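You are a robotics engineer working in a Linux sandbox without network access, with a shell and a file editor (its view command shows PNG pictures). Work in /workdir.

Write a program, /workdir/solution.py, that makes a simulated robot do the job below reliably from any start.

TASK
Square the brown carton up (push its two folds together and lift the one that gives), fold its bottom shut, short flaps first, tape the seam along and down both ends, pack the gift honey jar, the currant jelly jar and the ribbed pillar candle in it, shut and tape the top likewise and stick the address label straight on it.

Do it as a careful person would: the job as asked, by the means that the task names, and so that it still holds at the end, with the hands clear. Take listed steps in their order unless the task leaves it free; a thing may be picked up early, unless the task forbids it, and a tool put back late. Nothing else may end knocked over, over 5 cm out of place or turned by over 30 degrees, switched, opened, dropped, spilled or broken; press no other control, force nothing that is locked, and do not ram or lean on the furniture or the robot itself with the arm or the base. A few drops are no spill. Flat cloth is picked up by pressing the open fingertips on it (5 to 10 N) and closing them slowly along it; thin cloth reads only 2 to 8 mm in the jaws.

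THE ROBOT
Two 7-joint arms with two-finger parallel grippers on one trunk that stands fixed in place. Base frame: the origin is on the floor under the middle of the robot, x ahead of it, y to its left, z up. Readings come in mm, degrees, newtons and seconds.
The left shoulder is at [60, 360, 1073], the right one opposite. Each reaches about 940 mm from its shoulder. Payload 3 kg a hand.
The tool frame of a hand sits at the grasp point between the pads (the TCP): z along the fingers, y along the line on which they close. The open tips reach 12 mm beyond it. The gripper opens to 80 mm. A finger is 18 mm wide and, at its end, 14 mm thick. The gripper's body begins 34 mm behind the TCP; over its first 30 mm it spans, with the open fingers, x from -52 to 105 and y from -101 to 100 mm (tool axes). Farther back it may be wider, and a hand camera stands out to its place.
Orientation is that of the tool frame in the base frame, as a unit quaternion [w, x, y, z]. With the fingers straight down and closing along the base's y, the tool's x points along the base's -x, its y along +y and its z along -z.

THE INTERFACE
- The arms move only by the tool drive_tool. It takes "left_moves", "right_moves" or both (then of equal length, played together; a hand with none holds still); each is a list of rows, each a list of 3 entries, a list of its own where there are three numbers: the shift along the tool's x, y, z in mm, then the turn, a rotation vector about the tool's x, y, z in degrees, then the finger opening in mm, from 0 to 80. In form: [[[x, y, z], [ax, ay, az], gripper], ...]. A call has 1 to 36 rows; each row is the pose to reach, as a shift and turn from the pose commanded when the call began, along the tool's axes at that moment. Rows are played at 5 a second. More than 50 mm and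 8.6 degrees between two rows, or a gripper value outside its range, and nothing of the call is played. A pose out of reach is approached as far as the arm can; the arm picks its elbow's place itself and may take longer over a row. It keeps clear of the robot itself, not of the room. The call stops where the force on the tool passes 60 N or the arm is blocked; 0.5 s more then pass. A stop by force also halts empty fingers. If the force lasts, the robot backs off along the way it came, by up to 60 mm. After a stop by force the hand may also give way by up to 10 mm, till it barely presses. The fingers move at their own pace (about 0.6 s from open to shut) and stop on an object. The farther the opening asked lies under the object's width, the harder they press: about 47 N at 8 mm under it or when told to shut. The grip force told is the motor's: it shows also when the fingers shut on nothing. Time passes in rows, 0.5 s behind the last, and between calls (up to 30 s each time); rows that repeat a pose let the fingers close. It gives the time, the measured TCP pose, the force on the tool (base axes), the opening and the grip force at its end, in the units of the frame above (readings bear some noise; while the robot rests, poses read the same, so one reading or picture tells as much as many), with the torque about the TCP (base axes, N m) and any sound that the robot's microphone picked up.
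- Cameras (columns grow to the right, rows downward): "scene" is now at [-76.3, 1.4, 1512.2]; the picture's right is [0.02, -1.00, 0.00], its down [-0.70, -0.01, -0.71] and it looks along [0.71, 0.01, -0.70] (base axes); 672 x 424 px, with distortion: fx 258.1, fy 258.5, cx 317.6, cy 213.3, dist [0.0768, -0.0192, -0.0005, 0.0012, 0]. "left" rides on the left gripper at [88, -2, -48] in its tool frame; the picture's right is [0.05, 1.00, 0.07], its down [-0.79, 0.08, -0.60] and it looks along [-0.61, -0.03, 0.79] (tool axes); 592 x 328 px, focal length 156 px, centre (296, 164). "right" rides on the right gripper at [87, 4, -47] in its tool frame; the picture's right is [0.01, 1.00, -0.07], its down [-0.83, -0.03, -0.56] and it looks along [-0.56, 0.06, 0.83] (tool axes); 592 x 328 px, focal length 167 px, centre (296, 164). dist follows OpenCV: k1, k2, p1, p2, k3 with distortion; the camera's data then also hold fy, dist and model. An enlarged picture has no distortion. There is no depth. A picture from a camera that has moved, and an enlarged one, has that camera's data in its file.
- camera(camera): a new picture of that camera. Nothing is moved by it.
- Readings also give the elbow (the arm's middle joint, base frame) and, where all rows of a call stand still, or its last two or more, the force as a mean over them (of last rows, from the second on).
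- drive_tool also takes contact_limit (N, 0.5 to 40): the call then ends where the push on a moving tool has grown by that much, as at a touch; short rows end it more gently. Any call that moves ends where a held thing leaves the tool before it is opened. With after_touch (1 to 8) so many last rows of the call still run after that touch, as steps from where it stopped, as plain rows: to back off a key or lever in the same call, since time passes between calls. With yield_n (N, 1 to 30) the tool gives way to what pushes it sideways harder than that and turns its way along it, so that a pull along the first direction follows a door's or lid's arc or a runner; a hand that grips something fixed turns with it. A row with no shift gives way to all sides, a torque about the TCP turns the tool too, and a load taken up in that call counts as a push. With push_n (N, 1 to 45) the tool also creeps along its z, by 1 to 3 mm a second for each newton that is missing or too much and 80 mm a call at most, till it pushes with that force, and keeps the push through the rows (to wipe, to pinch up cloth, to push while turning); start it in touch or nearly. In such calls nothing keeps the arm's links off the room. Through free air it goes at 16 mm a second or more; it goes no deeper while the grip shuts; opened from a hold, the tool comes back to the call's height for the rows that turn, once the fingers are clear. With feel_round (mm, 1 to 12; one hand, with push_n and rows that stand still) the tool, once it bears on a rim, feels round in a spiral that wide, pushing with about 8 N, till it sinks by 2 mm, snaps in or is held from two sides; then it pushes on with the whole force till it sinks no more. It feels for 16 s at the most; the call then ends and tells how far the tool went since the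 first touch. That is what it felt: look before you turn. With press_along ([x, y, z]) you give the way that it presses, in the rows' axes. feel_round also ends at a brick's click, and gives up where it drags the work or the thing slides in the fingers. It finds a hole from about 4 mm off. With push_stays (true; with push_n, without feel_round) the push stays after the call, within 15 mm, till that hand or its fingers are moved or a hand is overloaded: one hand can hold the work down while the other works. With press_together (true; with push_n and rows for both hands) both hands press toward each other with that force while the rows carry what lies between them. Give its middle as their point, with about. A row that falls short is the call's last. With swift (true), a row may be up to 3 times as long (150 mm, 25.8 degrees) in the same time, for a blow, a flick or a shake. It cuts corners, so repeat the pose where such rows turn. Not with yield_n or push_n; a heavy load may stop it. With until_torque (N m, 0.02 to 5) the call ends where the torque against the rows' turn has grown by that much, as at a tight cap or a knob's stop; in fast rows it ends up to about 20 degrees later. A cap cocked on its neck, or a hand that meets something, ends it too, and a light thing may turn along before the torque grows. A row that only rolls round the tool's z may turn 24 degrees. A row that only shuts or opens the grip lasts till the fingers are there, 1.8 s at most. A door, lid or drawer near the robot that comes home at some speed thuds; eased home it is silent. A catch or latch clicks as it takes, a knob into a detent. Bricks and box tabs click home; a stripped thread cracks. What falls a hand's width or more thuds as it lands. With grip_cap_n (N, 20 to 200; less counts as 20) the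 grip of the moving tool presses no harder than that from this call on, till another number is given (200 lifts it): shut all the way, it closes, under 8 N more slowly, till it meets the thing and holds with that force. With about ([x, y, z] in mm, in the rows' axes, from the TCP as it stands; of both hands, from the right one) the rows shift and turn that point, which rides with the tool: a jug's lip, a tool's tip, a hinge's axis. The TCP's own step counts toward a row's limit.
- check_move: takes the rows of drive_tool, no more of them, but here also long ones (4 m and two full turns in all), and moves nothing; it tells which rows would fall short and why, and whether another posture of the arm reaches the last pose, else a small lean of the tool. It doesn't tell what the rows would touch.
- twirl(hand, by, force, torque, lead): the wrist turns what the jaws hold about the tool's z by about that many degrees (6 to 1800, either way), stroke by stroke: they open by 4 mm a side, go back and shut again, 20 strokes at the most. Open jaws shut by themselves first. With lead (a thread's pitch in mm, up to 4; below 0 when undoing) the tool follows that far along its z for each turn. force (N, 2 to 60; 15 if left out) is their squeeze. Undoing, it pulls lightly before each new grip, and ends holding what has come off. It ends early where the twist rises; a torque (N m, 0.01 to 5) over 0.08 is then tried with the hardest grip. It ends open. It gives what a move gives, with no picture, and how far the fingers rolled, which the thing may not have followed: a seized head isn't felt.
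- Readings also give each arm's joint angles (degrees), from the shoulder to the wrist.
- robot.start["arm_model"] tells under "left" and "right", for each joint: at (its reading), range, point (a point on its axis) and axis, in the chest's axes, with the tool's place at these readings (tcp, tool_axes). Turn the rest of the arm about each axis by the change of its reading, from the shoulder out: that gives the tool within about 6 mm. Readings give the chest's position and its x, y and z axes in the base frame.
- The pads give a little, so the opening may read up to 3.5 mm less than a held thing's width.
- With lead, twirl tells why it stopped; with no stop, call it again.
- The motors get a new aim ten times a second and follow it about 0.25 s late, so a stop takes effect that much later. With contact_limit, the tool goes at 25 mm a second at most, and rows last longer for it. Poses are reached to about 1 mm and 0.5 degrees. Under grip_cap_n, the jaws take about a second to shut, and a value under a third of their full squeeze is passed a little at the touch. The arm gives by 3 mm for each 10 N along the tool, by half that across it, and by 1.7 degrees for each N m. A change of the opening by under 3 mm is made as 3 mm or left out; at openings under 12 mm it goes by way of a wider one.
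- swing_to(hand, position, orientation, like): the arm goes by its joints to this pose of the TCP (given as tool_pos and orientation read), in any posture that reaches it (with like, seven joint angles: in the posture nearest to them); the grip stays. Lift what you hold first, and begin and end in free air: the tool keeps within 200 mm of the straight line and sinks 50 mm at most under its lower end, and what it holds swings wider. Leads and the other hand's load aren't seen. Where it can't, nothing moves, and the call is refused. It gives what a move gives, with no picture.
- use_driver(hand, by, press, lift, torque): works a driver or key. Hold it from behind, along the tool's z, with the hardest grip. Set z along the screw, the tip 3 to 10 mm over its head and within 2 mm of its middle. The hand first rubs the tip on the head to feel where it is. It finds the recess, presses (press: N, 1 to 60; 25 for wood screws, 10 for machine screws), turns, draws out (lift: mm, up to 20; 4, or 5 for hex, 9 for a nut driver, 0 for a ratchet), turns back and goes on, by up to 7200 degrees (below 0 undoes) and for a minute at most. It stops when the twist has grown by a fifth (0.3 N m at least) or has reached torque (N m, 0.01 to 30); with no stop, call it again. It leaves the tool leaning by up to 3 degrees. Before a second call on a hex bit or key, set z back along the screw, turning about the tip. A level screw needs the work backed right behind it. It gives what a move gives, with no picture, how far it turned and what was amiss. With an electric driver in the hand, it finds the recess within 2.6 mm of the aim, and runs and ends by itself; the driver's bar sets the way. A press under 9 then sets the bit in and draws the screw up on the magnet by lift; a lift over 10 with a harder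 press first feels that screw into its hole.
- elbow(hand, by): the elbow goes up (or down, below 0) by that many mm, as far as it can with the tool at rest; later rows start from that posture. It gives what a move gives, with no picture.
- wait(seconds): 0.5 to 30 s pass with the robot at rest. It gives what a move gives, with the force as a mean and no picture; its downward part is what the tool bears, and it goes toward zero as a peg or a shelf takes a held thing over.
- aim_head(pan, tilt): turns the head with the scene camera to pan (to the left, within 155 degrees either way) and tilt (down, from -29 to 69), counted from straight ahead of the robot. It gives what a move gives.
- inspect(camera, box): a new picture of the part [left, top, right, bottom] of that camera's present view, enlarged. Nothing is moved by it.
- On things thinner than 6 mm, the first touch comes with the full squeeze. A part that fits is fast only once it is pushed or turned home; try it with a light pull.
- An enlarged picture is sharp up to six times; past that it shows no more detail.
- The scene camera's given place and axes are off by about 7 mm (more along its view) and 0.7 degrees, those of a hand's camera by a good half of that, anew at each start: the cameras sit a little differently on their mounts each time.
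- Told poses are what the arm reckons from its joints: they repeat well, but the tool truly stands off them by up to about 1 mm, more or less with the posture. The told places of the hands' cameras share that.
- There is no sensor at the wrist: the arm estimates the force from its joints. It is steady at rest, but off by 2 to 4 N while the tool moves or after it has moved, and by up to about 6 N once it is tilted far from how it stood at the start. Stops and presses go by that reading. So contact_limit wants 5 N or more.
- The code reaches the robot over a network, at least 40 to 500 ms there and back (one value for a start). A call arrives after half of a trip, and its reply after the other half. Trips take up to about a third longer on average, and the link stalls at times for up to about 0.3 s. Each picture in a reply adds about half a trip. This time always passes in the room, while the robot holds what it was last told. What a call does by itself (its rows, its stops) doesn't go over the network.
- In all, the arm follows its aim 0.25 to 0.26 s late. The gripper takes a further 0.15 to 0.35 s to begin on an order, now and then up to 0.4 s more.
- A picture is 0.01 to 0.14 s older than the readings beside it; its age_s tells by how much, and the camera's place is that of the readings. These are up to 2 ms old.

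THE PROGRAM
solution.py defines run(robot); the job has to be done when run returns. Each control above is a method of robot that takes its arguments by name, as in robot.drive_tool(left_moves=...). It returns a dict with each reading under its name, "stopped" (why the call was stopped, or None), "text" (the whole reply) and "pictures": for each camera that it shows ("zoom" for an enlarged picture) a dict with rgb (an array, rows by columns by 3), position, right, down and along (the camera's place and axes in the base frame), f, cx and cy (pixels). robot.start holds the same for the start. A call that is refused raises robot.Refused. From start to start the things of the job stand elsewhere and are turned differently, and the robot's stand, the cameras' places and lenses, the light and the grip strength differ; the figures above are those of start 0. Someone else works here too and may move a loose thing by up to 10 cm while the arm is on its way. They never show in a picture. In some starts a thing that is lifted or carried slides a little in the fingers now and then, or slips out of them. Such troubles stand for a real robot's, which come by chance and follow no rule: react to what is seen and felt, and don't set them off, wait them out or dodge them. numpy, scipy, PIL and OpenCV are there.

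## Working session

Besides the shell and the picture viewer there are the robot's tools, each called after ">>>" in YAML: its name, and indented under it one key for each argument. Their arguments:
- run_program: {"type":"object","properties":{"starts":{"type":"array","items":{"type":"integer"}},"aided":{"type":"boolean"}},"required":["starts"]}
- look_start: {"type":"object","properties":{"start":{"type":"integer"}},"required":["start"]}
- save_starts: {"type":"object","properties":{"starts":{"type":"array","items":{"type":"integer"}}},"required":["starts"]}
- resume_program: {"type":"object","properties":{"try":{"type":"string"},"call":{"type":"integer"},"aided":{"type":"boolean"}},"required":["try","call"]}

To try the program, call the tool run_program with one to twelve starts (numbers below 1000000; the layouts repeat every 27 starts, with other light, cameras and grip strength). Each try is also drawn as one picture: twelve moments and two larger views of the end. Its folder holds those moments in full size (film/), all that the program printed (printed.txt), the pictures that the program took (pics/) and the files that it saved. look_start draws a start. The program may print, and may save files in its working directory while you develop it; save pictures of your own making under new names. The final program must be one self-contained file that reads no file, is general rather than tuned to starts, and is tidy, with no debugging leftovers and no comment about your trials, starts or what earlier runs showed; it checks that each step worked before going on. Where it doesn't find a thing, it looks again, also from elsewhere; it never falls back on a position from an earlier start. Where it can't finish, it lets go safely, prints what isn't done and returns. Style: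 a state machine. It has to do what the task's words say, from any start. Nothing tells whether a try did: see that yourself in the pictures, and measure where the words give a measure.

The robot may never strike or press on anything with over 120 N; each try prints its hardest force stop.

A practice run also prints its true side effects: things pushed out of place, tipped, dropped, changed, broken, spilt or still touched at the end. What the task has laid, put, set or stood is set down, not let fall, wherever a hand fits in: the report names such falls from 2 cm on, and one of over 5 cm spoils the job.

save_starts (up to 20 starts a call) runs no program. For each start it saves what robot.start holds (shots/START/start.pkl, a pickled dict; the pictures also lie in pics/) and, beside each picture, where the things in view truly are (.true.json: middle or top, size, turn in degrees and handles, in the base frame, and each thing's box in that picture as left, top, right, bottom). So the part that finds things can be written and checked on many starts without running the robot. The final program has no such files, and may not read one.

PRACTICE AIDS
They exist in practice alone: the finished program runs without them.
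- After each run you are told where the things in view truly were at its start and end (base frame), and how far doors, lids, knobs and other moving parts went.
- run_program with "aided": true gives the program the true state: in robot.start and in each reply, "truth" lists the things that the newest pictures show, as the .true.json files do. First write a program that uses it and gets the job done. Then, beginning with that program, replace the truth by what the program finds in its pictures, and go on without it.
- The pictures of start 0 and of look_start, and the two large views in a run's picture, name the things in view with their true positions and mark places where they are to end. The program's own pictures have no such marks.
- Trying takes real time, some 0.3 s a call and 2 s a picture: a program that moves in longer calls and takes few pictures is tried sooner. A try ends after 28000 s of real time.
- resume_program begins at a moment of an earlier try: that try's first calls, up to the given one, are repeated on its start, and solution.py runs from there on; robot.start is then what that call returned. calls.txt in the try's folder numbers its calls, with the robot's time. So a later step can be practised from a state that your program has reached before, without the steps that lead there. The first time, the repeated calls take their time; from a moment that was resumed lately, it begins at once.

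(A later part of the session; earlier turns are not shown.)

View /tmp/m.png

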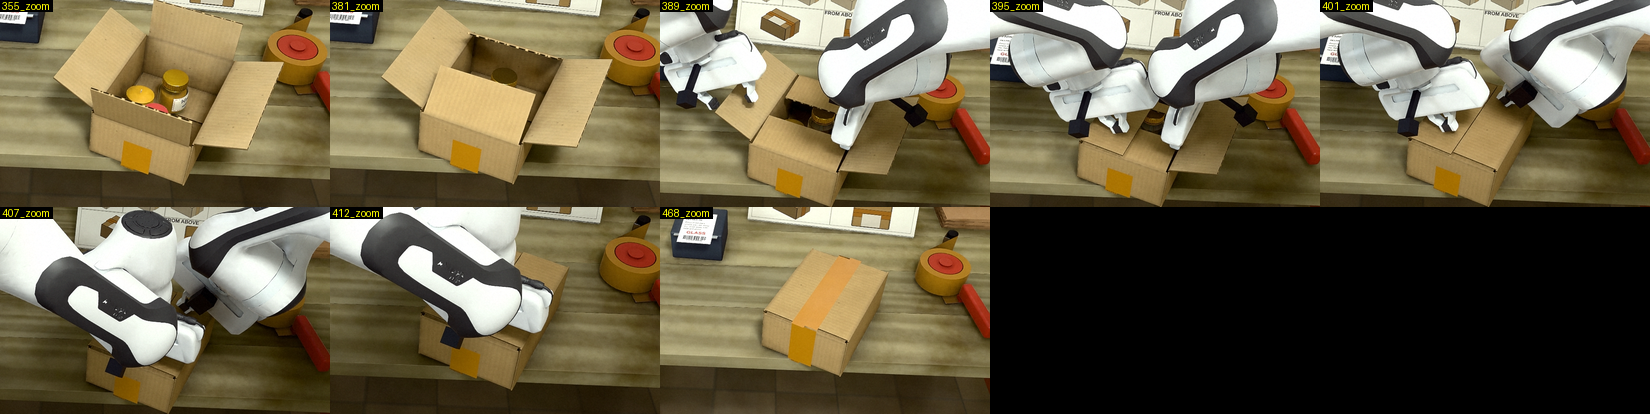

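```bash
cd /workdir; ls; ls dev dev/src; wc -l dev/src/* dev/*.py
```

```text
__pycache__
dev
log.txt
pics
runs
shots
solution.py
start0
dev:
aid.py
arm.py
b.py
bak
cam.py
common.py
e.py
harness.py
kin.py
last.sh
lay.py
ld.py
lib0.py
log.txt
mk.sh
mont.py
off.py
old_roll.py
reach1.py
reach2.py
src
t1.py
t2.py
t3.py
t4.py
x.py

dev/src:
10_base.py
20_arm.py
30_bot.py
40_vision.py
50_scripts.py
55_tape.py
60_job.py
  110 dev/src/10_base.py
   89 dev/src/20_arm.py
  218 dev/src/30_bot.py
    5 dev/src/40_vision.py
  325 dev/src/50_scripts.py
  141 dev/src/55_tape.py
  222 dev/src/60_job.py
   18 dev/aid.py
   53 dev/arm.py
   16 dev/b.py
   27 dev/cam.py
  114 dev/common.py
   31 dev/e.py
   74 dev/harness.py
   43 dev/kin.py
   19 dev/lay.py
    6 dev/ld.py
  119 dev/lib0.py
   29 dev/mont.py
   21 dev/off.py
   31 dev/old_roll.py
   15 dev/reach1.py
   27 dev/reach2.py
   23 dev/t1.py
   32 dev/t2.py
    7 dev/t3.py
    7 dev/t4.py
   11 dev/x.py
 1833 total
```

```bash
cd /workdir/dev; cat src/10_base.py src/20_arm.py src/30_bot.py
```

```text
"""Sets a flat carton up, tapes its bottom, packs three goods, tapes its top and labels it.

The job is a state machine (class Job). Lengths are in mm, angles in degrees, forces in N,
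places in the robot's base frame.
"""
import math
from dataclasses import dataclass, replace

import cv2
import numpy as np
from scipy.optimize import least_squares
from scipy.spatial.transform import Rotation

HANDS = ("left", "right")
X, Y, Z = np.eye(3)


class Trouble(Exception):
    """A step did not go as it should."""


# ---------------------------------------------------------------- geometry

def vec(*values):
    return np.array(values, float)


def norm(v):
    return float(np.linalg.norm(v))


def unit(v):
    return np.asarray(v, float) / norm(v)


def sin(angle):
    return math.sin(math.radians(angle))


def cos(angle):
    return math.cos(math.radians(angle))


def heading(angle):
    """The level unit vector at this azimuth."""
    return vec(cos(angle), sin(angle), 0)


def azimuth(v):
    return math.degrees(math.atan2(v[1], v[0]))


def wrap(angle, period=360):
    return (angle + period / 2) % period - period / 2


def turn(axis, angle):
    return Rotation.from_rotvec(unit(axis) * angle, degrees=True).as_matrix()


def turn_between(a, b):
    """The rotation vector, in the axes of a, that turns a into b."""
    return Rotation.from_matrix(a.T @ b).as_rotvec(degrees=True)


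def axes(z, x=None, y=None):
    """Tool axes with this z, and with x or y as near to the given one as can be."""
    z = unit(z)
    if x is None:
        x = np.cross(y, z)
    x = unit(x - z * (x @ z))
    return np.column_stack([x, np.cross(z, x), z])


def leaning(toward, angle):
    """The fingers' direction when the back of the hand leans toward a level direction."""
    return -Z * cos(angle) - toward * sin(angle)


@dataclass(frozen=True, eq=False)
class Pose:
    """Place and axes of a hand's grasp point, and its finger opening."""
    p: np.ndarray
    R: np.ndarray
    gap: float

    @staticmethod
    def touching(point, R, spot, gap):
        """The pose that puts a spot of the hand, given in tool axes, on a point."""
        return Pose(point - R @ np.asarray(spot, float), R, gap)

    def by(self, shift):
        return replace(self, p=self.p + shift)

    def up(self, height):
        return self.by(Z * height)

    def jaws(self, gap):
        return replace(self, gap=gap)

    def turned(self, rotation, about):
        return Pose(about + rotation @ (self.p - about), rotation @ self.R, self.gap)

    def toward(self, other, share):
        step = Rotation.from_rotvec(turn_between(self.R, other.R) * share, degrees=True)
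        return Pose(self.p + (other.p - self.p) * share, self.R @ step.as_matrix(), other.gap)

    def steps_to(self, other, length, angle):
        need = max(norm(other.p - self.p) / length, norm(turn_between(self.R, other.R)) / angle)
        return max(1, math.ceil(need - 1e-6))


# ---------------------------------------------------------------- arm postures

HAND_BALLS = np.array([[0, 0, -230, 50], [0, 0, -175, 50], [0, 0, -125, 48], [0, -70, -65, 34],
                       [0, -25, -65, 34], [0, 25, -65, 34], [0, 70, -65, 34], [93, 0, -66, 24],
                       [50, 0, -90, 15], [0, 0, -15, 25]], float)
TRUNK_BALLS = np.array([[-40, 0, 800, 190], [-40, 0, 950, 190], [-40, 0, 1100, 190],
                        [-60, 0, 1300, 110], [-76, 0, 1480, 130]], float)
LIMB = slice(3, 10)
LIMB_AND_WRIST = slice(3, 12)
AMPLE = 22


def clearance(a, b):
    """The least distance between two sets of balls (x, y, z, radius)."""
    apart = np.linalg.norm(a[..., :, None, :3] - b[..., None, :, :3], axis=-1)
    return (apart - a[..., :, None, 3] - b[..., None, :, 3]).min((-1, -2))


class Arm:
    """Kinematics of one arm, for many postures (rows of joint angles) at once."""

    def __init__(self, model, chest, chest_axes):
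        to_base = np.array(chest_axes, float)
        self.at = np.array(model["at"], float)
        self.low, self.high = np.array(model["range"], float).T
        self.points = np.array(model["point"]) @ to_base + chest
        self.axes = np.array([unit(a) for a in model["axis"]]) @ to_base
        self.tcp = np.array(model["tcp"]) @ to_base + chest
        tool = np.array(model["tool_axes"]) @ to_base
        self.tool = axes(tool[2], x=tool[0])
        self.skew = np.array([np.cross(np.eye(3), a) for a in self.axes])

    def forward(self, q):
        a = np.radians(q - self.at)[..., None, None]
        joints = np.eye(3) + np.sin(a) * self.skew + (1 - np.cos(a)) * (self.skew @ self.skew)
        R, t = np.broadcast_to(np.eye(3), (len(q), 3, 3)), np.zeros((len(q), 3))
        points, pins = [], []
        for i in range(7):
            points.append(R @ self.points[i] + t)
            pins.append(R @ self.axes[i])
            R = R @ joints[:, i]
            t = points[-1] - R @ self.points[i]
        return R @ self.tcp + t, R @ self.tool, np.stack(points, 1), np.stack(pins, 1)

    def solve(self, q, pose, rounds=3):
        """Goes to a pose by the least joint motion, as the robot's own control does."""
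        for _ in range(rounds):
            p, R, points, pins = self.forward(q)
            twist = Rotation.from_matrix(pose.R @ R.transpose(0, 2, 1)).as_rotvec()
            miss = np.c_[pose.p - p, 300 * twist]
            J = np.concatenate([np.cross(pins, p[:, None] - points), 300 * pins], 2)
            normal = J.transpose(0, 2, 1) @ J + 100 * np.eye(6)
            step = np.degrees(J @ np.linalg.solve(normal, miss[..., None]))[..., 0]
            step *= (20 / np.maximum(20, np.abs(step).max(1)))[:, None]
            q = np.clip(q + step, self.low, self.high)
        return q, np.linalg.norm(miss, axis=1)

    def postures(self, pose, near):
        """Many postures that reach a pose; the first comes from the posture near."""
        q = self.at + np.random.default_rng(0).normal(0, 1, (70, 7)) * [50, 35, 60, 25, 80, 35, 80]
        q, miss = self.solve(np.clip(np.vstack([near, q]), self.low + 5, self.high - 5), pose, 30)
        return q[miss < 1]

    def balls(self, q):
        """Balls that cover upper arm, forearm and hand."""
        shape = q.shape[:-1]
        p, R, points, _ = self.forward(q.reshape(-1, 7))
        centres = [points[:, a] + (points[:, b] - points[:, a]) * share
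                   for a, b, count in ((0, 3, 4), (3, 5, 6)) for share in np.linspace(0, 1, count)]
        centres += [p + R @ ball[:3] for ball in HAND_BALLS]
        radii = np.broadcast_to(np.r_[[70] * 4, [62] * 6, HAND_BALLS[:, 3]], (len(p), 20))
        return np.dstack([np.stack(centres, 1), radii]).reshape(*shape, 20, 4)

    def follow(self, q, path, floor):
        """Joint tracks along a path, and how far each stays from limits, trunk and table."""
        track, margin = [q], np.full(len(q), np.inf)
        for a, b in zip(path[:1] + path, path):
            count = a.steps_to(b, 35, 9)
            for i in range(1, count + 1):
                q, miss = self.solve(q, a.toward(b, i / count))
                spare = np.minimum(np.minimum(q - self.low, self.high - q).min(1), q[:, 3] - 28)
                margin = np.minimum(margin, np.where(miss > 3, -miss, spare))
            track.append(q)
        track = np.stack(track[1:], 1)
        limb = self.balls(track)[:, :, LIMB]
        room = np.minimum(clearance(limb, TRUNK_BALLS), (limb[..., 2] - limb[..., 3]).min(2) - floor)
        return track, np.minimum(margin, room.min(1) / 2)


# ---------------------------------------------------------------- moving the robot

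PARKED = {"left": Pose(vec(380, 500, 1150), axes(-Z, y=Y), 80),
          "right": Pose(vec(380, -500, 1150), axes(-Z, y=Y), 80)}


@dataclass
class Plan:
    """Paths for one or both hands, and the postures to begin them in."""
    margin: float
    paths: dict
    postures: dict
    choice: int


class Bot:
    """Drives the hands through poses of the base frame."""

    def __init__(self, robot):
        self.robot = robot
        self.now = dict(robot.start)
        self.arms = {}
        self.aim = {}
        self.floor = 800.0
        for hand in HANDS:
            self.arms[hand] = Arm(robot.start["arm_model"][hand], np.array(self.now["chest position"]),
                                  self.now["chest axes"])
            self.aim[hand] = self.pose(hand)
        self.home = {hand: self.joints(hand) for hand in HANDS}

    def call(self, name, **arguments):
        try:
            reply = getattr(self.robot, name)(**arguments)
        except self.robot.Refused as refusal:
            raise Trouble(f"the robot refused {name}: {refusal}") from None
        self.now.update(reply)
        return reply

    def pose(self, hand):
        w, x, y, z = self.now[hand + "_orientation"]
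        return Pose(vec(*self.now[hand + "_tool_pos"]), Rotation.from_quat([x, y, z, w]).as_matrix(),
                    float(np.clip(self.gap(hand), 0, 80)))

    def gap(self, hand):
        return self.now[hand + "_finger_gap"]

    def force(self, hand):
        return vec(*self.now[hand + "_force"])

    def joints(self, hand):
        return vec(*self.now[hand + "_joint angles"])

    def settle(self, hand):
        """Takes the hand to be where it is measured; true while it bears on nothing."""
        self.aim[hand] = self.pose(hand).jaws(self.aim[hand].gap)

    def move(self, step=40.0, angle=7.5, hold=0, **arguments):
        """Plays the paths given as left= and right= together. Tells whether a touch ended them."""
        paths = {hand: arguments.pop(hand) for hand in HANDS if hand in arguments}
        rows = {hand: [self.aim[hand]] for hand in paths}
        for i in range(max(len(path) for path in paths.values())):
            legs = {hand: (rows[hand][-1], path[min(i, len(path) - 1)]) for hand, path in paths.items()}
            count = max(a.steps_to(b, step, angle) for a, b in legs.values())
            for hand, (a, b) in legs.items():
                rows[hand] += [a.toward(b, k / count) for k in range(1, count + 1)]
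        rows = {hand: poses[1:] + poses[-1:] * hold for hand, poses in rows.items()}
        while any(rows.values()):
            count = min(36, *(len(poses) for poses in rows.values()))
            while any(self._turned_far(hand, poses[:count]) for hand, poses in rows.items()):
                count -= 1
            if self._play({hand: poses[:count] for hand, poses in rows.items()}, arguments):
                return True
            rows = {hand: poses[count:] for hand, poses in rows.items()}
        return False

    def _turned_far(self, hand, poses):
        return any(norm(turn_between(self.aim[hand].R, pose.R)) > 160 for pose in poses)

    def _play(self, rows, options):
        moves = {}
        for hand, poses in rows.items():
            start = self.aim[hand]
            moves[hand + "_moves"] = [[(start.R.T @ (pose.p - start.p)).tolist(),
                                       turn_between(start.R, pose.R).tolist(), float(pose.gap)]
                                      for pose in poses]
        stopped = self.call("drive_tool", **moves, **options)["stopped"]
        for hand, poses in rows.items():
            self.aim[hand] = poses[-1]
        short = [hand for hand in rows if self.pose(hand).steps_to(self.aim[hand], 25, 9) > 1]
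        if stopped or short:
            for hand in HANDS if stopped else rows:
                self.settle(hand)
        if short and not stopped:
            raise Trouble(f"the {short[0]} hand fell short")
        if stopped and "as much as was asked" not in stopped:
            raise Trouble(stopped)
        return bool(stopped)

    def go(self, hand, *path, **options):
        return self.move(**{hand: list(path)}, **options)

    def both(self, pairs, **options):
        """Plays pairs (left pose, right pose), in which None holds still."""
        paths = {}
        for hand, poses in zip(HANDS, zip(*pairs)):
            if any(poses):
                last = self.aim[hand]
                paths[hand] = [last := pose or last for pose in poses]
        return self.move(**paths, **options)

    def gently(self, pairs, limit=26):
        """Plays pairs slowly, and gives up where a hand meets more resistance than limit."""
        if self.both(pairs, step=10, hold=2, contact_limit=limit):
            raise Trouble("a hand met something in its way")

    def shift(self, hand, by, **options):
        return self.go(hand, self.aim[hand].by(by), **options)

    def jaws(self, hand, gap, **options):
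        self.go(hand, self.aim[hand].jaws(gap), hold=4, **options)

    def touch(self, hand, by, limit=5):
        """Feels its way along a shift till it touches something. Tells whether it did."""
        return self.shift(hand, by, step=3, contact_limit=limit)

    def bear(self, hand, push):
        """Presses down on what the hand already touches, till it does so with this force."""
        for _ in range(5):
            missing = push - self.force(hand)[2]
            if abs(missing) < 4:
                return
            self.shift(hand, -Z * np.clip(0.35 * missing, -4, 6), step=3, hold=2)
        raise Trouble(f"the {hand} hand finds nothing firm to press on")

    def aloft(self, hand, pose):
        """A pose above this one, nearer to the shoulder and clear of the other hand, from where the arm can swing."""
        shoulder = self.arms[hand].points[1]
        out = (pose.p - shoulder) * vec(1, 1, 0)
        p = pose.p - out * max(0.0, 1 - 580 / norm(out))
        y = max(p[1], 120) if hand == "left" else min(p[1], -230)
        return replace(pose, p=vec(p[0], y, max(p[2], self.floor + 270)))

    def plan(self, choices, staying=(), loads=None):
        """The best of several ways {hand: path}, whose paths run side by side.

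        The hands named in staying keep their posture; loads holds balls that ride on a hand.
        """
        best = Plan(-np.inf, {}, {}, -1)
        for choice, paths in enumerate(choices):
            paths = {hand: [self.aim[hand] if hand in staying else self.aloft(hand, path[0])] + path
                     for hand, path in paths.items()}
            tried = {hand: self._candidates(hand, path, hand in staying, (loads or {}).get(hand))
                     for hand, path in paths.items()}
            if any(len(margin) == 0 for _, margin, _, _ in tried.values()):
                continue
            if len(tried) == 1:
                (hand, (postures, margin, effort, _)), = tried.items()
                i = np.argmax(margin - effort)
                plan = Plan(margin[i], paths, {hand: postures[i]}, choice)
            else:
                (ql, ml, el, bl), (qr, mr, er, br) = tried["left"], tried["right"]
                apart = np.minimum(clearance(bl[:, None, :, LIMB_AND_WRIST], br[None, :, :, 3:]),
                                   clearance(bl[:, None, :, 3:], br[None, :, :, LIMB_AND_WRIST]))
                margin = np.minimum(np.minimum(ml[:, None], mr[None]), apart.min(2) + 8)
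                score = margin + 0.2 * (ml[:, None] + mr[None]) - el[:, None] - er[None]
                i, j = np.unravel_index(np.argmax(score), score.shape)
                plan = Plan(margin[i, j], paths, {"left": ql[i], "right": qr[j]}, choice)
            if plan.margin > best.margin + 1:
                best = plan
            if best.margin >= 0.75 * AMPLE:
                break
        return best

    def _candidates(self, hand, path, stays, load):
        arm, q = self.arms[hand], self.joints(hand)
        postures = q[None] if stays else arm.postures(path[0], q)
        if len(postures) == 0:
            return postures, [], [], []
        track, margin = arm.follow(postures, path, self.floor)
        margin = np.minimum(margin, AMPLE)
        effort = np.abs(postures - q) @ vec(1, 1, 1, 1, 1, 1, 0.3) / 80
        keep = np.argsort(effort - margin)[:14]
        balls = arm.balls(track[keep])
        if load is not None:
            riding = np.array([np.c_[pose.p + load[:, :3] @ pose.R.T, load[:, 3]] for pose in path])
            balls = np.concatenate([balls, np.broadcast_to(riding, (len(keep), *riding.shape))], 2)
        return postures[keep], margin[keep], effort[keep], balls

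    def swing(self, hand, pose, posture):
        """Goes by the joints to a pose high in free air."""
        if abs(pose.gap - self.aim[hand].gap) > 2:
            self.go(hand, self.aim[hand].jaws(pose.gap))
        x, y, z, w = Rotation.from_matrix(pose.R).as_quat().tolist()
        reply = self.call("swing_to", hand=hand, position=pose.p.tolist(), orientation=[w, x, y, z],
                          like=posture.tolist())
        self.settle(hand)
        if reply["stopped"]:
            raise Trouble(reply["stopped"])

    def begin(self, scripts, staying=(), loads=None):
        """Picks the script that the arms can follow best, takes its postures, and gives it."""
        plan = self.plan([lanes(script) for script in scripts], staying, loads)
        if plan.margin < 0:
            raise Trouble("the arms cannot reach the work")
        for hand, path in plan.paths.items():
            if hand not in staying:
                self.swing(hand, path[0], plan.postures[hand])
        return scripts[plan.choice]

    def park(self, *hands):
        """Takes the hands up from the work, and then out of the head camera's view."""
        hands = [hand for hand in hands or HANDS if norm(self.aim[hand].p - PARKED[hand].p) > 20]
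        if hands:
            self.move(**{hand: [self.aloft(hand, self.aim[hand])] for hand in hands})
        for hand in hands:
            self.swing(hand, PARKED[hand].jaws(self.aim[hand].gap), self.home[hand])
```

```bash
cd /workdir/dev; cat src/40_vision.py src/50_scripts.py
```

```text
class Eyes:
    def __init__(self, bot):
        self.bot = bot


# ---------------------------------------------------------------- the carton and the hands on it
# A script is a dict of named parts; a part is a list of (left pose, right pose), None holding still.

CARD = 3.7
HALF_LENGTH, HALF_WIDTH = 113.6, 83.0
SHORT_HINGE, LONG_HINGE = (110.0, 44.0), (79.6, 48.0)
FLAP = 82.0
LID = 51.5
ON_FLAPS, ON_BOTTOM = 128.5, 50.5
FINGER_END, FINGER_HALF_WIDTH, FINGER_THICKNESS = 12.0, 9.0, 14.0
SPREAD = -72.0


NEAR, FAR, LEFT, RIGHT = (-1, 0), (1, 0), (0, 1), (0, -1)


@dataclass(frozen=True, eq=False)
class Box:
    """The carton: the middle of its walls, the way its seam runs (u, away from the robot), its corner angle."""
    c: np.ndarray
    yaw: float
    corner: float = 90.0

    @property
    def u(self):
        return heading(self.yaw)

    @property
    def v(self):
        return heading(self.yaw + 90)

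    def at(self, along=0.0, across=0.0, up=0.0):
        return self.c + self.u * along + heading(self.yaw + self.corner) * across + Z * up

    def out(self, side):
        """The outward normal of a wall."""
        return side[0] * heading(self.yaw + self.corner - 90) + side[1] * self.v

    def on_flap(self, side, angle, reach, face=CARD, aside=0.0):
        """A point of a wall's upper flap, when that is folded inward by angle; face is 0 on its inside."""
        if side[0]:
            hinge = self.at(side[0] * SHORT_HINGE[0], aside, SHORT_HINGE[1])
        else:
            hinge = self.at(aside, side[1] * LONG_HINGE[0], LONG_HINGE[1])
        out = self.out(side)
        return hinge + (Z * cos(angle) - out * sin(angle)) * reach + (out * cos(angle) + Z * sin(angle)) * face


def lanes(script):
    """The paths of the two hands through a whole script, side by side."""
    pairs = [pair for part in script.values() for pair in part]
    paths = {}
    for hand, poses in zip(HANDS, zip(*pairs)):
        last = next((pose for pose in poses if pose), None)
        if last:
            paths[hand] = [last := pose or last for pose in poses]
    return paths


def lefts(poses):
    return [(pose, None) for pose in poses]


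def rights(poses):
    return [(None, pose) for pose in poses]


def only(hand, poses):
    return lefts(poses) if hand == "left" else rights(poses)


def pusher(point, out, lean, side, gap=80.0, pitch=0.0):
    """An open hand outside a flap, its inner finger on a point.

    The hand leans outward by lean and is turned about out by pitch; side picks where its camera is.
    """
    R = turn(out, pitch) @ axes(leaning(out, lean), y=out * side)
    corner = FINGER_HALF_WIDTH * min(1.0, abs(pitch) / 10) * -np.sign(R[2, 0])
    return Pose.touching(point, R, (corner, -side * (gap / 2 + FINGER_THICKNESS), FINGER_END), gap)


def square_script(flat, lying, table):
    """The left finger stops the left fold; the right hand takes the right fold, lifts it and leans it over.

    Of flat and lying, c is the middle of the wall that rests on the table.
    """
    def stop(box, ahead, tilt):
        point = box.at(ahead - 110)
        point[2] = table + 18 * sin(tilt)
        return Pose.touching(point, axes(leaning(-box.u, tilt), x=-box.u), (-FINGER_HALF_WIDTH, 0, FINGER_END), 40)

    def hook(box, along, height, tilt):
        point = box.at(along)
        point[2] = table + height
        return Pose.touching(point, axes(leaning(box.u, tilt), y=-box.u), (0, -40, FINGER_END), 80)

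    def opening(angle):
        share = np.interp(angle, [30, 100], [0, 1])
        box = Box(flat.c + (lying.c - flat.c) * share, flat.yaw + (lying.yaw - flat.yaw) * share)
        squeeze = np.interp(angle, [10, 40], [5.5, 1.5])
        height = np.interp(angle, [2, 30, 60, 90], [3.9, 1, -1, -4]) + 160 * sin(angle)
        return (stop(box, squeeze - max(0, 5 - 81 * cos(angle) / sin(angle)), np.interp(angle, [30, 70], [8, 33])),
                hook(box, 110 + 160 * cos(angle) - squeeze, height, np.interp(angle, [30, 70], [9, 5.7])))

    def over(angle, height):
        return hook(lying, 108.5 + 160 * cos(min(angle, 128)), 160 * sin(angle) - 1 + height, 5.7)

    last = opening(108)[0]
    return {"approach": [(stop(flat, -15, 8).up(lift), hook(flat, 282, 9.5 + lift, 9)) for lift in (110, 25, 0.2)],
            "squeeze": [(stop(flat, 4, 8), hook(flat, 265, 9.5, 9))],
            "give": [opening(angle) for angle in (5, 10, 15, 20, 30)],
            "open": [opening(angle) for angle in (40, 50, 60, 70, 80, 90, 100, 108)],
            "clear": lefts([last.by(10 * Z - 30 * lying.u), last.by(200 * Z - 100 * lying.u)]),
            "lean": rights([over(angle, -4) for angle in (113, 120, 127, 133)]),
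            "crease": rights([over(141, -4)]),
            "leave": rights([over(angle, 0) for angle in (130, 120, 110, 100, 90)] + [over(90, 30), over(90, 80)])}


def stand_script(lying, corner, upright, table, slant):
    """The right hand pinches the upper bottom flap of the lying tube and stands the tube up by it."""
    edge = lying.at(163 * cos(corner), -130)
    edge[2] = table + 2 + 163 * sin(corner)
    grasp = Pose(edge + lying.v * 12, axes(heading(lying.yaw + 90 + slant), y=Z), 0)
    end = upright.at(0, 81.5, 120)

    def raised(share):
        angle = 90 * share
        p = grasp.p + (end - grasp.p) * share
        p[2] = table + 248 * sin(angle) + 165 * cos(angle) + np.interp(share, [0, 0.2, 1], [10, 45, 30])
        return Pose(p, turn(Z, (upright.yaw - lying.yaw) * share) @ turn(lying.u, -angle) @ grasp.R, 0)

    back, down = -grasp.R[:, 2], replace(raised(1), p=end)
    return {"approach": rights([grasp.by(back * 70 + Z * 60).jaws(44), grasp.by(back * 45).jaws(44)]),
            "reach": rights([grasp.jaws(44)]),
            "raise": rights([raised(share) for share in np.linspace(0, 1, 13)[1:]]),
            "set down": rights([down]),
            "leave": rights([down.up(60).jaws(30)])}


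def spread_script(found, box, for_packing):
    """Bends the right long flap out, so that a hand fits in; for packing also the left and the near one.

    The left hand pinches its flap, draws the carton from where it is found to box, and holds it for the right hand.
    Then the right hand holds it for the left.
    """
    def pinch(box):
        return Pose(box.on_flap(LEFT, 0, 70, CARD / 2, -45), axes(-Z, x=-box.u), 0)

    def right(angle):
        return Pose.touching(box.on_flap(RIGHT, angle, 62, 0, 45), axes(-Z, x=-box.v),
                             (FINGER_HALF_WIDTH, 0, FINGER_END), 0)

    def left(angle):
        return Pose.touching(box.on_flap(LEFT, angle, 60, 0, -45), axes(-Z, x=-box.u), (0, -22, FINGER_END), 44)

    def near(angle):
        return Pose.touching(box.on_flap(NEAR, angle, 66, 0, 62), axes(-Z, x=-box.u),
                             (FINGER_HALF_WIDTH, 0, FINGER_END), 0)

    script = {"approach": [(pinch(found).up(55).jaws(44), right(10).by(Z * 60 - box.v * 110))],
              "straddle": lefts([pinch(found).jaws(44)]),
              "draw": lefts([pinch(found).up(4), pinch(box).up(4), pinch(box).up(-2)]),
              "enter": rights([right(10).up(45), right(10)]),
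              "bend right": rights([right(-angle) for angle in range(0, 121, 15)]),
              "off right": rights([right(-90), right(-60), right(-40)])}
    if not for_packing:
        return {**script, "leave": [(pinch(box).up(60).jaws(44), right(-40).up(80))]}
    anchor = Pose.touching(box.at(30, -HALF_WIDTH, LONG_HINGE[1] + 1), axes(leaning(-box.v, 28), x=-box.v),
                           (FINGER_HALF_WIDTH, 0, FINGER_END), 60)
    return {**script,
            "anchor": rights([anchor.up(25), anchor.up(-3)]),
            "bend left": lefts([left(-angle) for angle in range(0, 121, 15)]),
            "off left": lefts([left(-90), left(-60), left(-40), left(-40).up(65), near(26).up(45), near(26)]),
            "bend near": lefts([near(angle) for angle in (0, -20, -42)]),
            "leave": lefts([near(-15), near(10)]) + [(near(10).up(70), anchor.by(Z * 110 - box.v * 40))]}


def short_flaps_script(found, box, first, flared, furthest):
    """Creases the short flaps inward: the left hand the near one, the right hand the far one.

    While the hand named first does so, the other one pinches its own flap, which it has drawn to its place in box.
    Then the first holds the carton down by the edge of its wall.
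    """
    second = "right" if first == "left" else "left"
    side = {"left": NEAR, "right": FAR}

    def pinch(box):
        right = -heading(box.yaw + box.corner)
        return Pose(box.on_flap(side[second], 0, 70, CARD / 2, -12), axes(leaning(right, 15 * side[second][0]), x=right), 0)

    def sheared(share):
        corner = found.corner + (90 - found.corner) * share
        yaw, held = box.yaw + 90 - corner, side[second][0] * SHORT_HINGE[0]
        return Box(box.at(held) - heading(yaw) * held, yaw, corner)

    def push(hand, angle, reach, gap=80, lean=12):
        shape = sheared(min(1, angle / 45) if hand == first else 1)
        point, out = shape.on_flap(side[hand], angle, reach, aside=-12), shape.out(side[hand])
        return pusher(point, out, lean, 1, gap) if hand == "left" else pusher(point, out, 0, -1, gap, 8)

    def behind(hand):
        return push(hand, 0, 62, 0, 0).by(box.out(side[hand]) * (50 if flared and hand == "left" else 18))

    def crease(hand):
        return only(hand, [push(hand, 0, 62, 0, 0), push(hand, 15, 60, 20, 4), push(hand, 30, 58, 50)] + [
            push(hand, angle, reach) for angle, reach in ((45, 55), (60, 52), (75, 48), (90, 48), (furthest, 48))])

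    def off(hand):
        return [push(hand, 80, 48), push(hand, 60, 48), push(hand, 40, 50)]

    def pair(of_first, of_second):
        return (of_first, of_second) if first == "left" else (of_second, of_first)

    anchor = push(first, 90, 10, lean=4)
    return {"approach": [pair(behind(first).by(Z * 70 + box.out(side[first]) * 15), pinch(found).up(55).jaws(44))],
            "straddle": only(second, [pinch(found).jaws(44)]),
            "draw": only(second, [pinch(found).up(4), pinch(box).up(4), pinch(box).up(-2)]),
            "behind first": only(first, [behind(first)]),
            "crease first": crease(first),
            "anchor": only(first, off(first) + [anchor.up(30), anchor.up(-3)]),
            "behind second": only(second, [pinch(box).up(40).jaws(16), behind(second).up(45), behind(second)]),
            "crease second": crease(second),
            "leave": only(second, off(second)) + [pair(anchor.up(120), off(second)[-1].up(80))]}


def long_flaps_script(box, sides, pitch, left_spread):
    """Folds the long flaps over the short ones, which the right hand keeps down, since creases spring back.

    One hand or the other holds the carton all the time; the left ends holding both long flaps.
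    """
    def scooping(wall, side, aside, pitch, spread):
        """The flap lies between the jaws of a leaning hand, whose outer finger lifts it and folds it over."""
        out = box.out(wall)
        R = turn(out, pitch) @ axes(leaning(out, 33), y=out * side)

        def pose(angle, reach, gap, corner=0.0):
            spot = (-FINGER_HALF_WIDTH * np.sign(round(R[2, 0], 3)), side * (gap / 2 + corner), FINGER_END)
            return Pose.touching(box.on_flap(wall, angle, reach, aside=aside), R, spot, gap)

        lifting = [pose(angle, FLAP, 80).by(R[:, 2] * 28) for angle in (SPREAD, -60, -46, -33)] if spread else []
        poses = lifting + [pose(-15, 56, 70), pose(0, 58, 60), pose(20, 58, 44), pose(40, 55, 40), pose(57, 54, 40),
                           pose(72, 40, 30, FINGER_THICKNESS), pose(90, 40, 0, FINGER_THICKNESS)]
        first = poses[0].by(out * (32 if spread else 6))
        return [first.up(70), first], poses + [poses[-1].up(-5)]

    def fork(angle, gap, lift=0.0):
        point = box.on_flap(LEFT, angle, 62, aside=-85) - box.v * gap / 2
        return Pose.touching(point, axes(leaning(-box.u, 8), x=-box.u), (0, 0, FINGER_END), gap).up(lift + 1.2)

    behind_left, left = scooping(LEFT, sides[0], -55, -pitch, left_spread)
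    behind_right, right = scooping(RIGHT, sides[1], 60, 0, True)
    keeper = Pose(box.at(0, -73.5, LONG_HINGE[1] + FINGER_END), axes(-Z, x=-box.v), 80)
    return {
        "approach": [(behind_left[0], keeper.up(110)), (behind_left[1], keeper.up(60))],
        "keep": rights([keeper.up(-2)]),
        "fold left": lefts(left),
        "behind right": rights([keeper.by(Z * 45 - box.v * 45)] + behind_right),
        "fold right": rights(right),
        "release": lefts([left[-1].by(Z * 70 + box.v * 40), fork(12, 60, 50)]),
        "fork": lefts([fork(12, 60), fork(30, 60), fork(45, 50), fork(60, 36), fork(75, 36), fork(90, 36),
                       fork(90, 36, -6)]),
        "leave": rights([right[-1].by(Z * 80 - box.v * 40), right[-1].by(Z * 150 - box.v * 130)])}


def flip_script(box, goal, dips, kind):
    """The right hand pinches the near end of a long flap that the carton stands on, and rolls the carton over.

    Its inner finger has to push the short flap beside it inward, so the left hand holds the carton down.
    """
    def facing(share):
        u, dip = heading(box.yaw + (goal.yaw - box.yaw) * share), np.interp(share, [0, 1], dips)
        return axes(u * cos(dip) - Z * sin(dip), x=Z) @ turn(Z, -180 * share)

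    along, across, table = 8 - HALF_LENGTH, HALF_WIDTH - CARD / 2, box.c[2] - ON_FLAPS
    grasp = Pose(box.at(along, across, 42 - ON_FLAPS), facing(0), 0)
    end = Pose(goal.at(along, -across, ON_FLAPS - 42), facing(1), 0)
    corners = np.array([box.at(a * HALF_LENGTH, b * HALF_WIDTH, up) - grasp.p
                        for a in (-1, 1) for b in (-1, 1) for up in (-ON_FLAPS, LID)]) @ grasp.R

    def rolled(share):
        around = corners @ facing(share).T
        p = box.c + (goal.c - box.c) * share - around.mean(0)
        p[2] = table + max(25 - around[:, 2].min(), np.interp(share, [0, 0.3], [65, 150]))
        return Pose(p, facing(share), 0)

    brace = brace_pose(box, kind)
    return {"approach": [(brace.up(40), grasp.by(Z * 120 - box.u * 50).jaws(24)),
                         (brace.up(6), grasp.by(-box.u * 32).jaws(24))],
            "brace": lefts([brace.up(-3)]),
            "reach": rights([grasp.jaws(24)]),
            "clear": lefts([brace.up(40), brace.up(130).by(box.v * 200 - box.u * 60)]),
            "roll": rights([rolled(share) for share in np.linspace(0, 1, 13)]),
            "set down": rights([end.up(25), end]),
            "leave": rights([end.by(-goal.u * 36).jaws(24), end.by(Z * 150 - goal.u * 40).jaws(24)])}


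# ---------------------------------------------------------------- the goods

@dataclass(frozen=True)
class Good:
    """A thing to pack: its size, its place in the carton, and where the hand's camera points there."""
    name: str
    radius: float
    height: float
    along: float
    across: float
    camera: float


GOODS = (Good("pillar candle", 24, 60, -3, 41, -90), Good("honey jar", 26, 70, 47, -2, 180),
         Good("jelly jar", 26, 70, -52, -2, 0))
GRIP_DEPTH = 4.0


def carry_script(hand, start, end, lift):
    """A hand takes a thing from above at start, and carries it to end, lift over the table."""
    def over(pose, other, height):
        return replace(pose.toward(other, 0), p=vec(*pose.p[:2], start.p[2] + height))
    return {"approach": only(hand, [start.by(-start.R[:, 2] * 30 + Z * 60).jaws(80), start.up(45).jaws(80)]),
            "reach": only(hand, [start.jaws(80)]),
            "lift": only(hand, [start.up(20)]),
            "carry": only(hand, [start.up(lift), over(end, start, lift), end.up(18)]),
            "leave": only(hand, [end.up(lift - 30).jaws(64)])}
```

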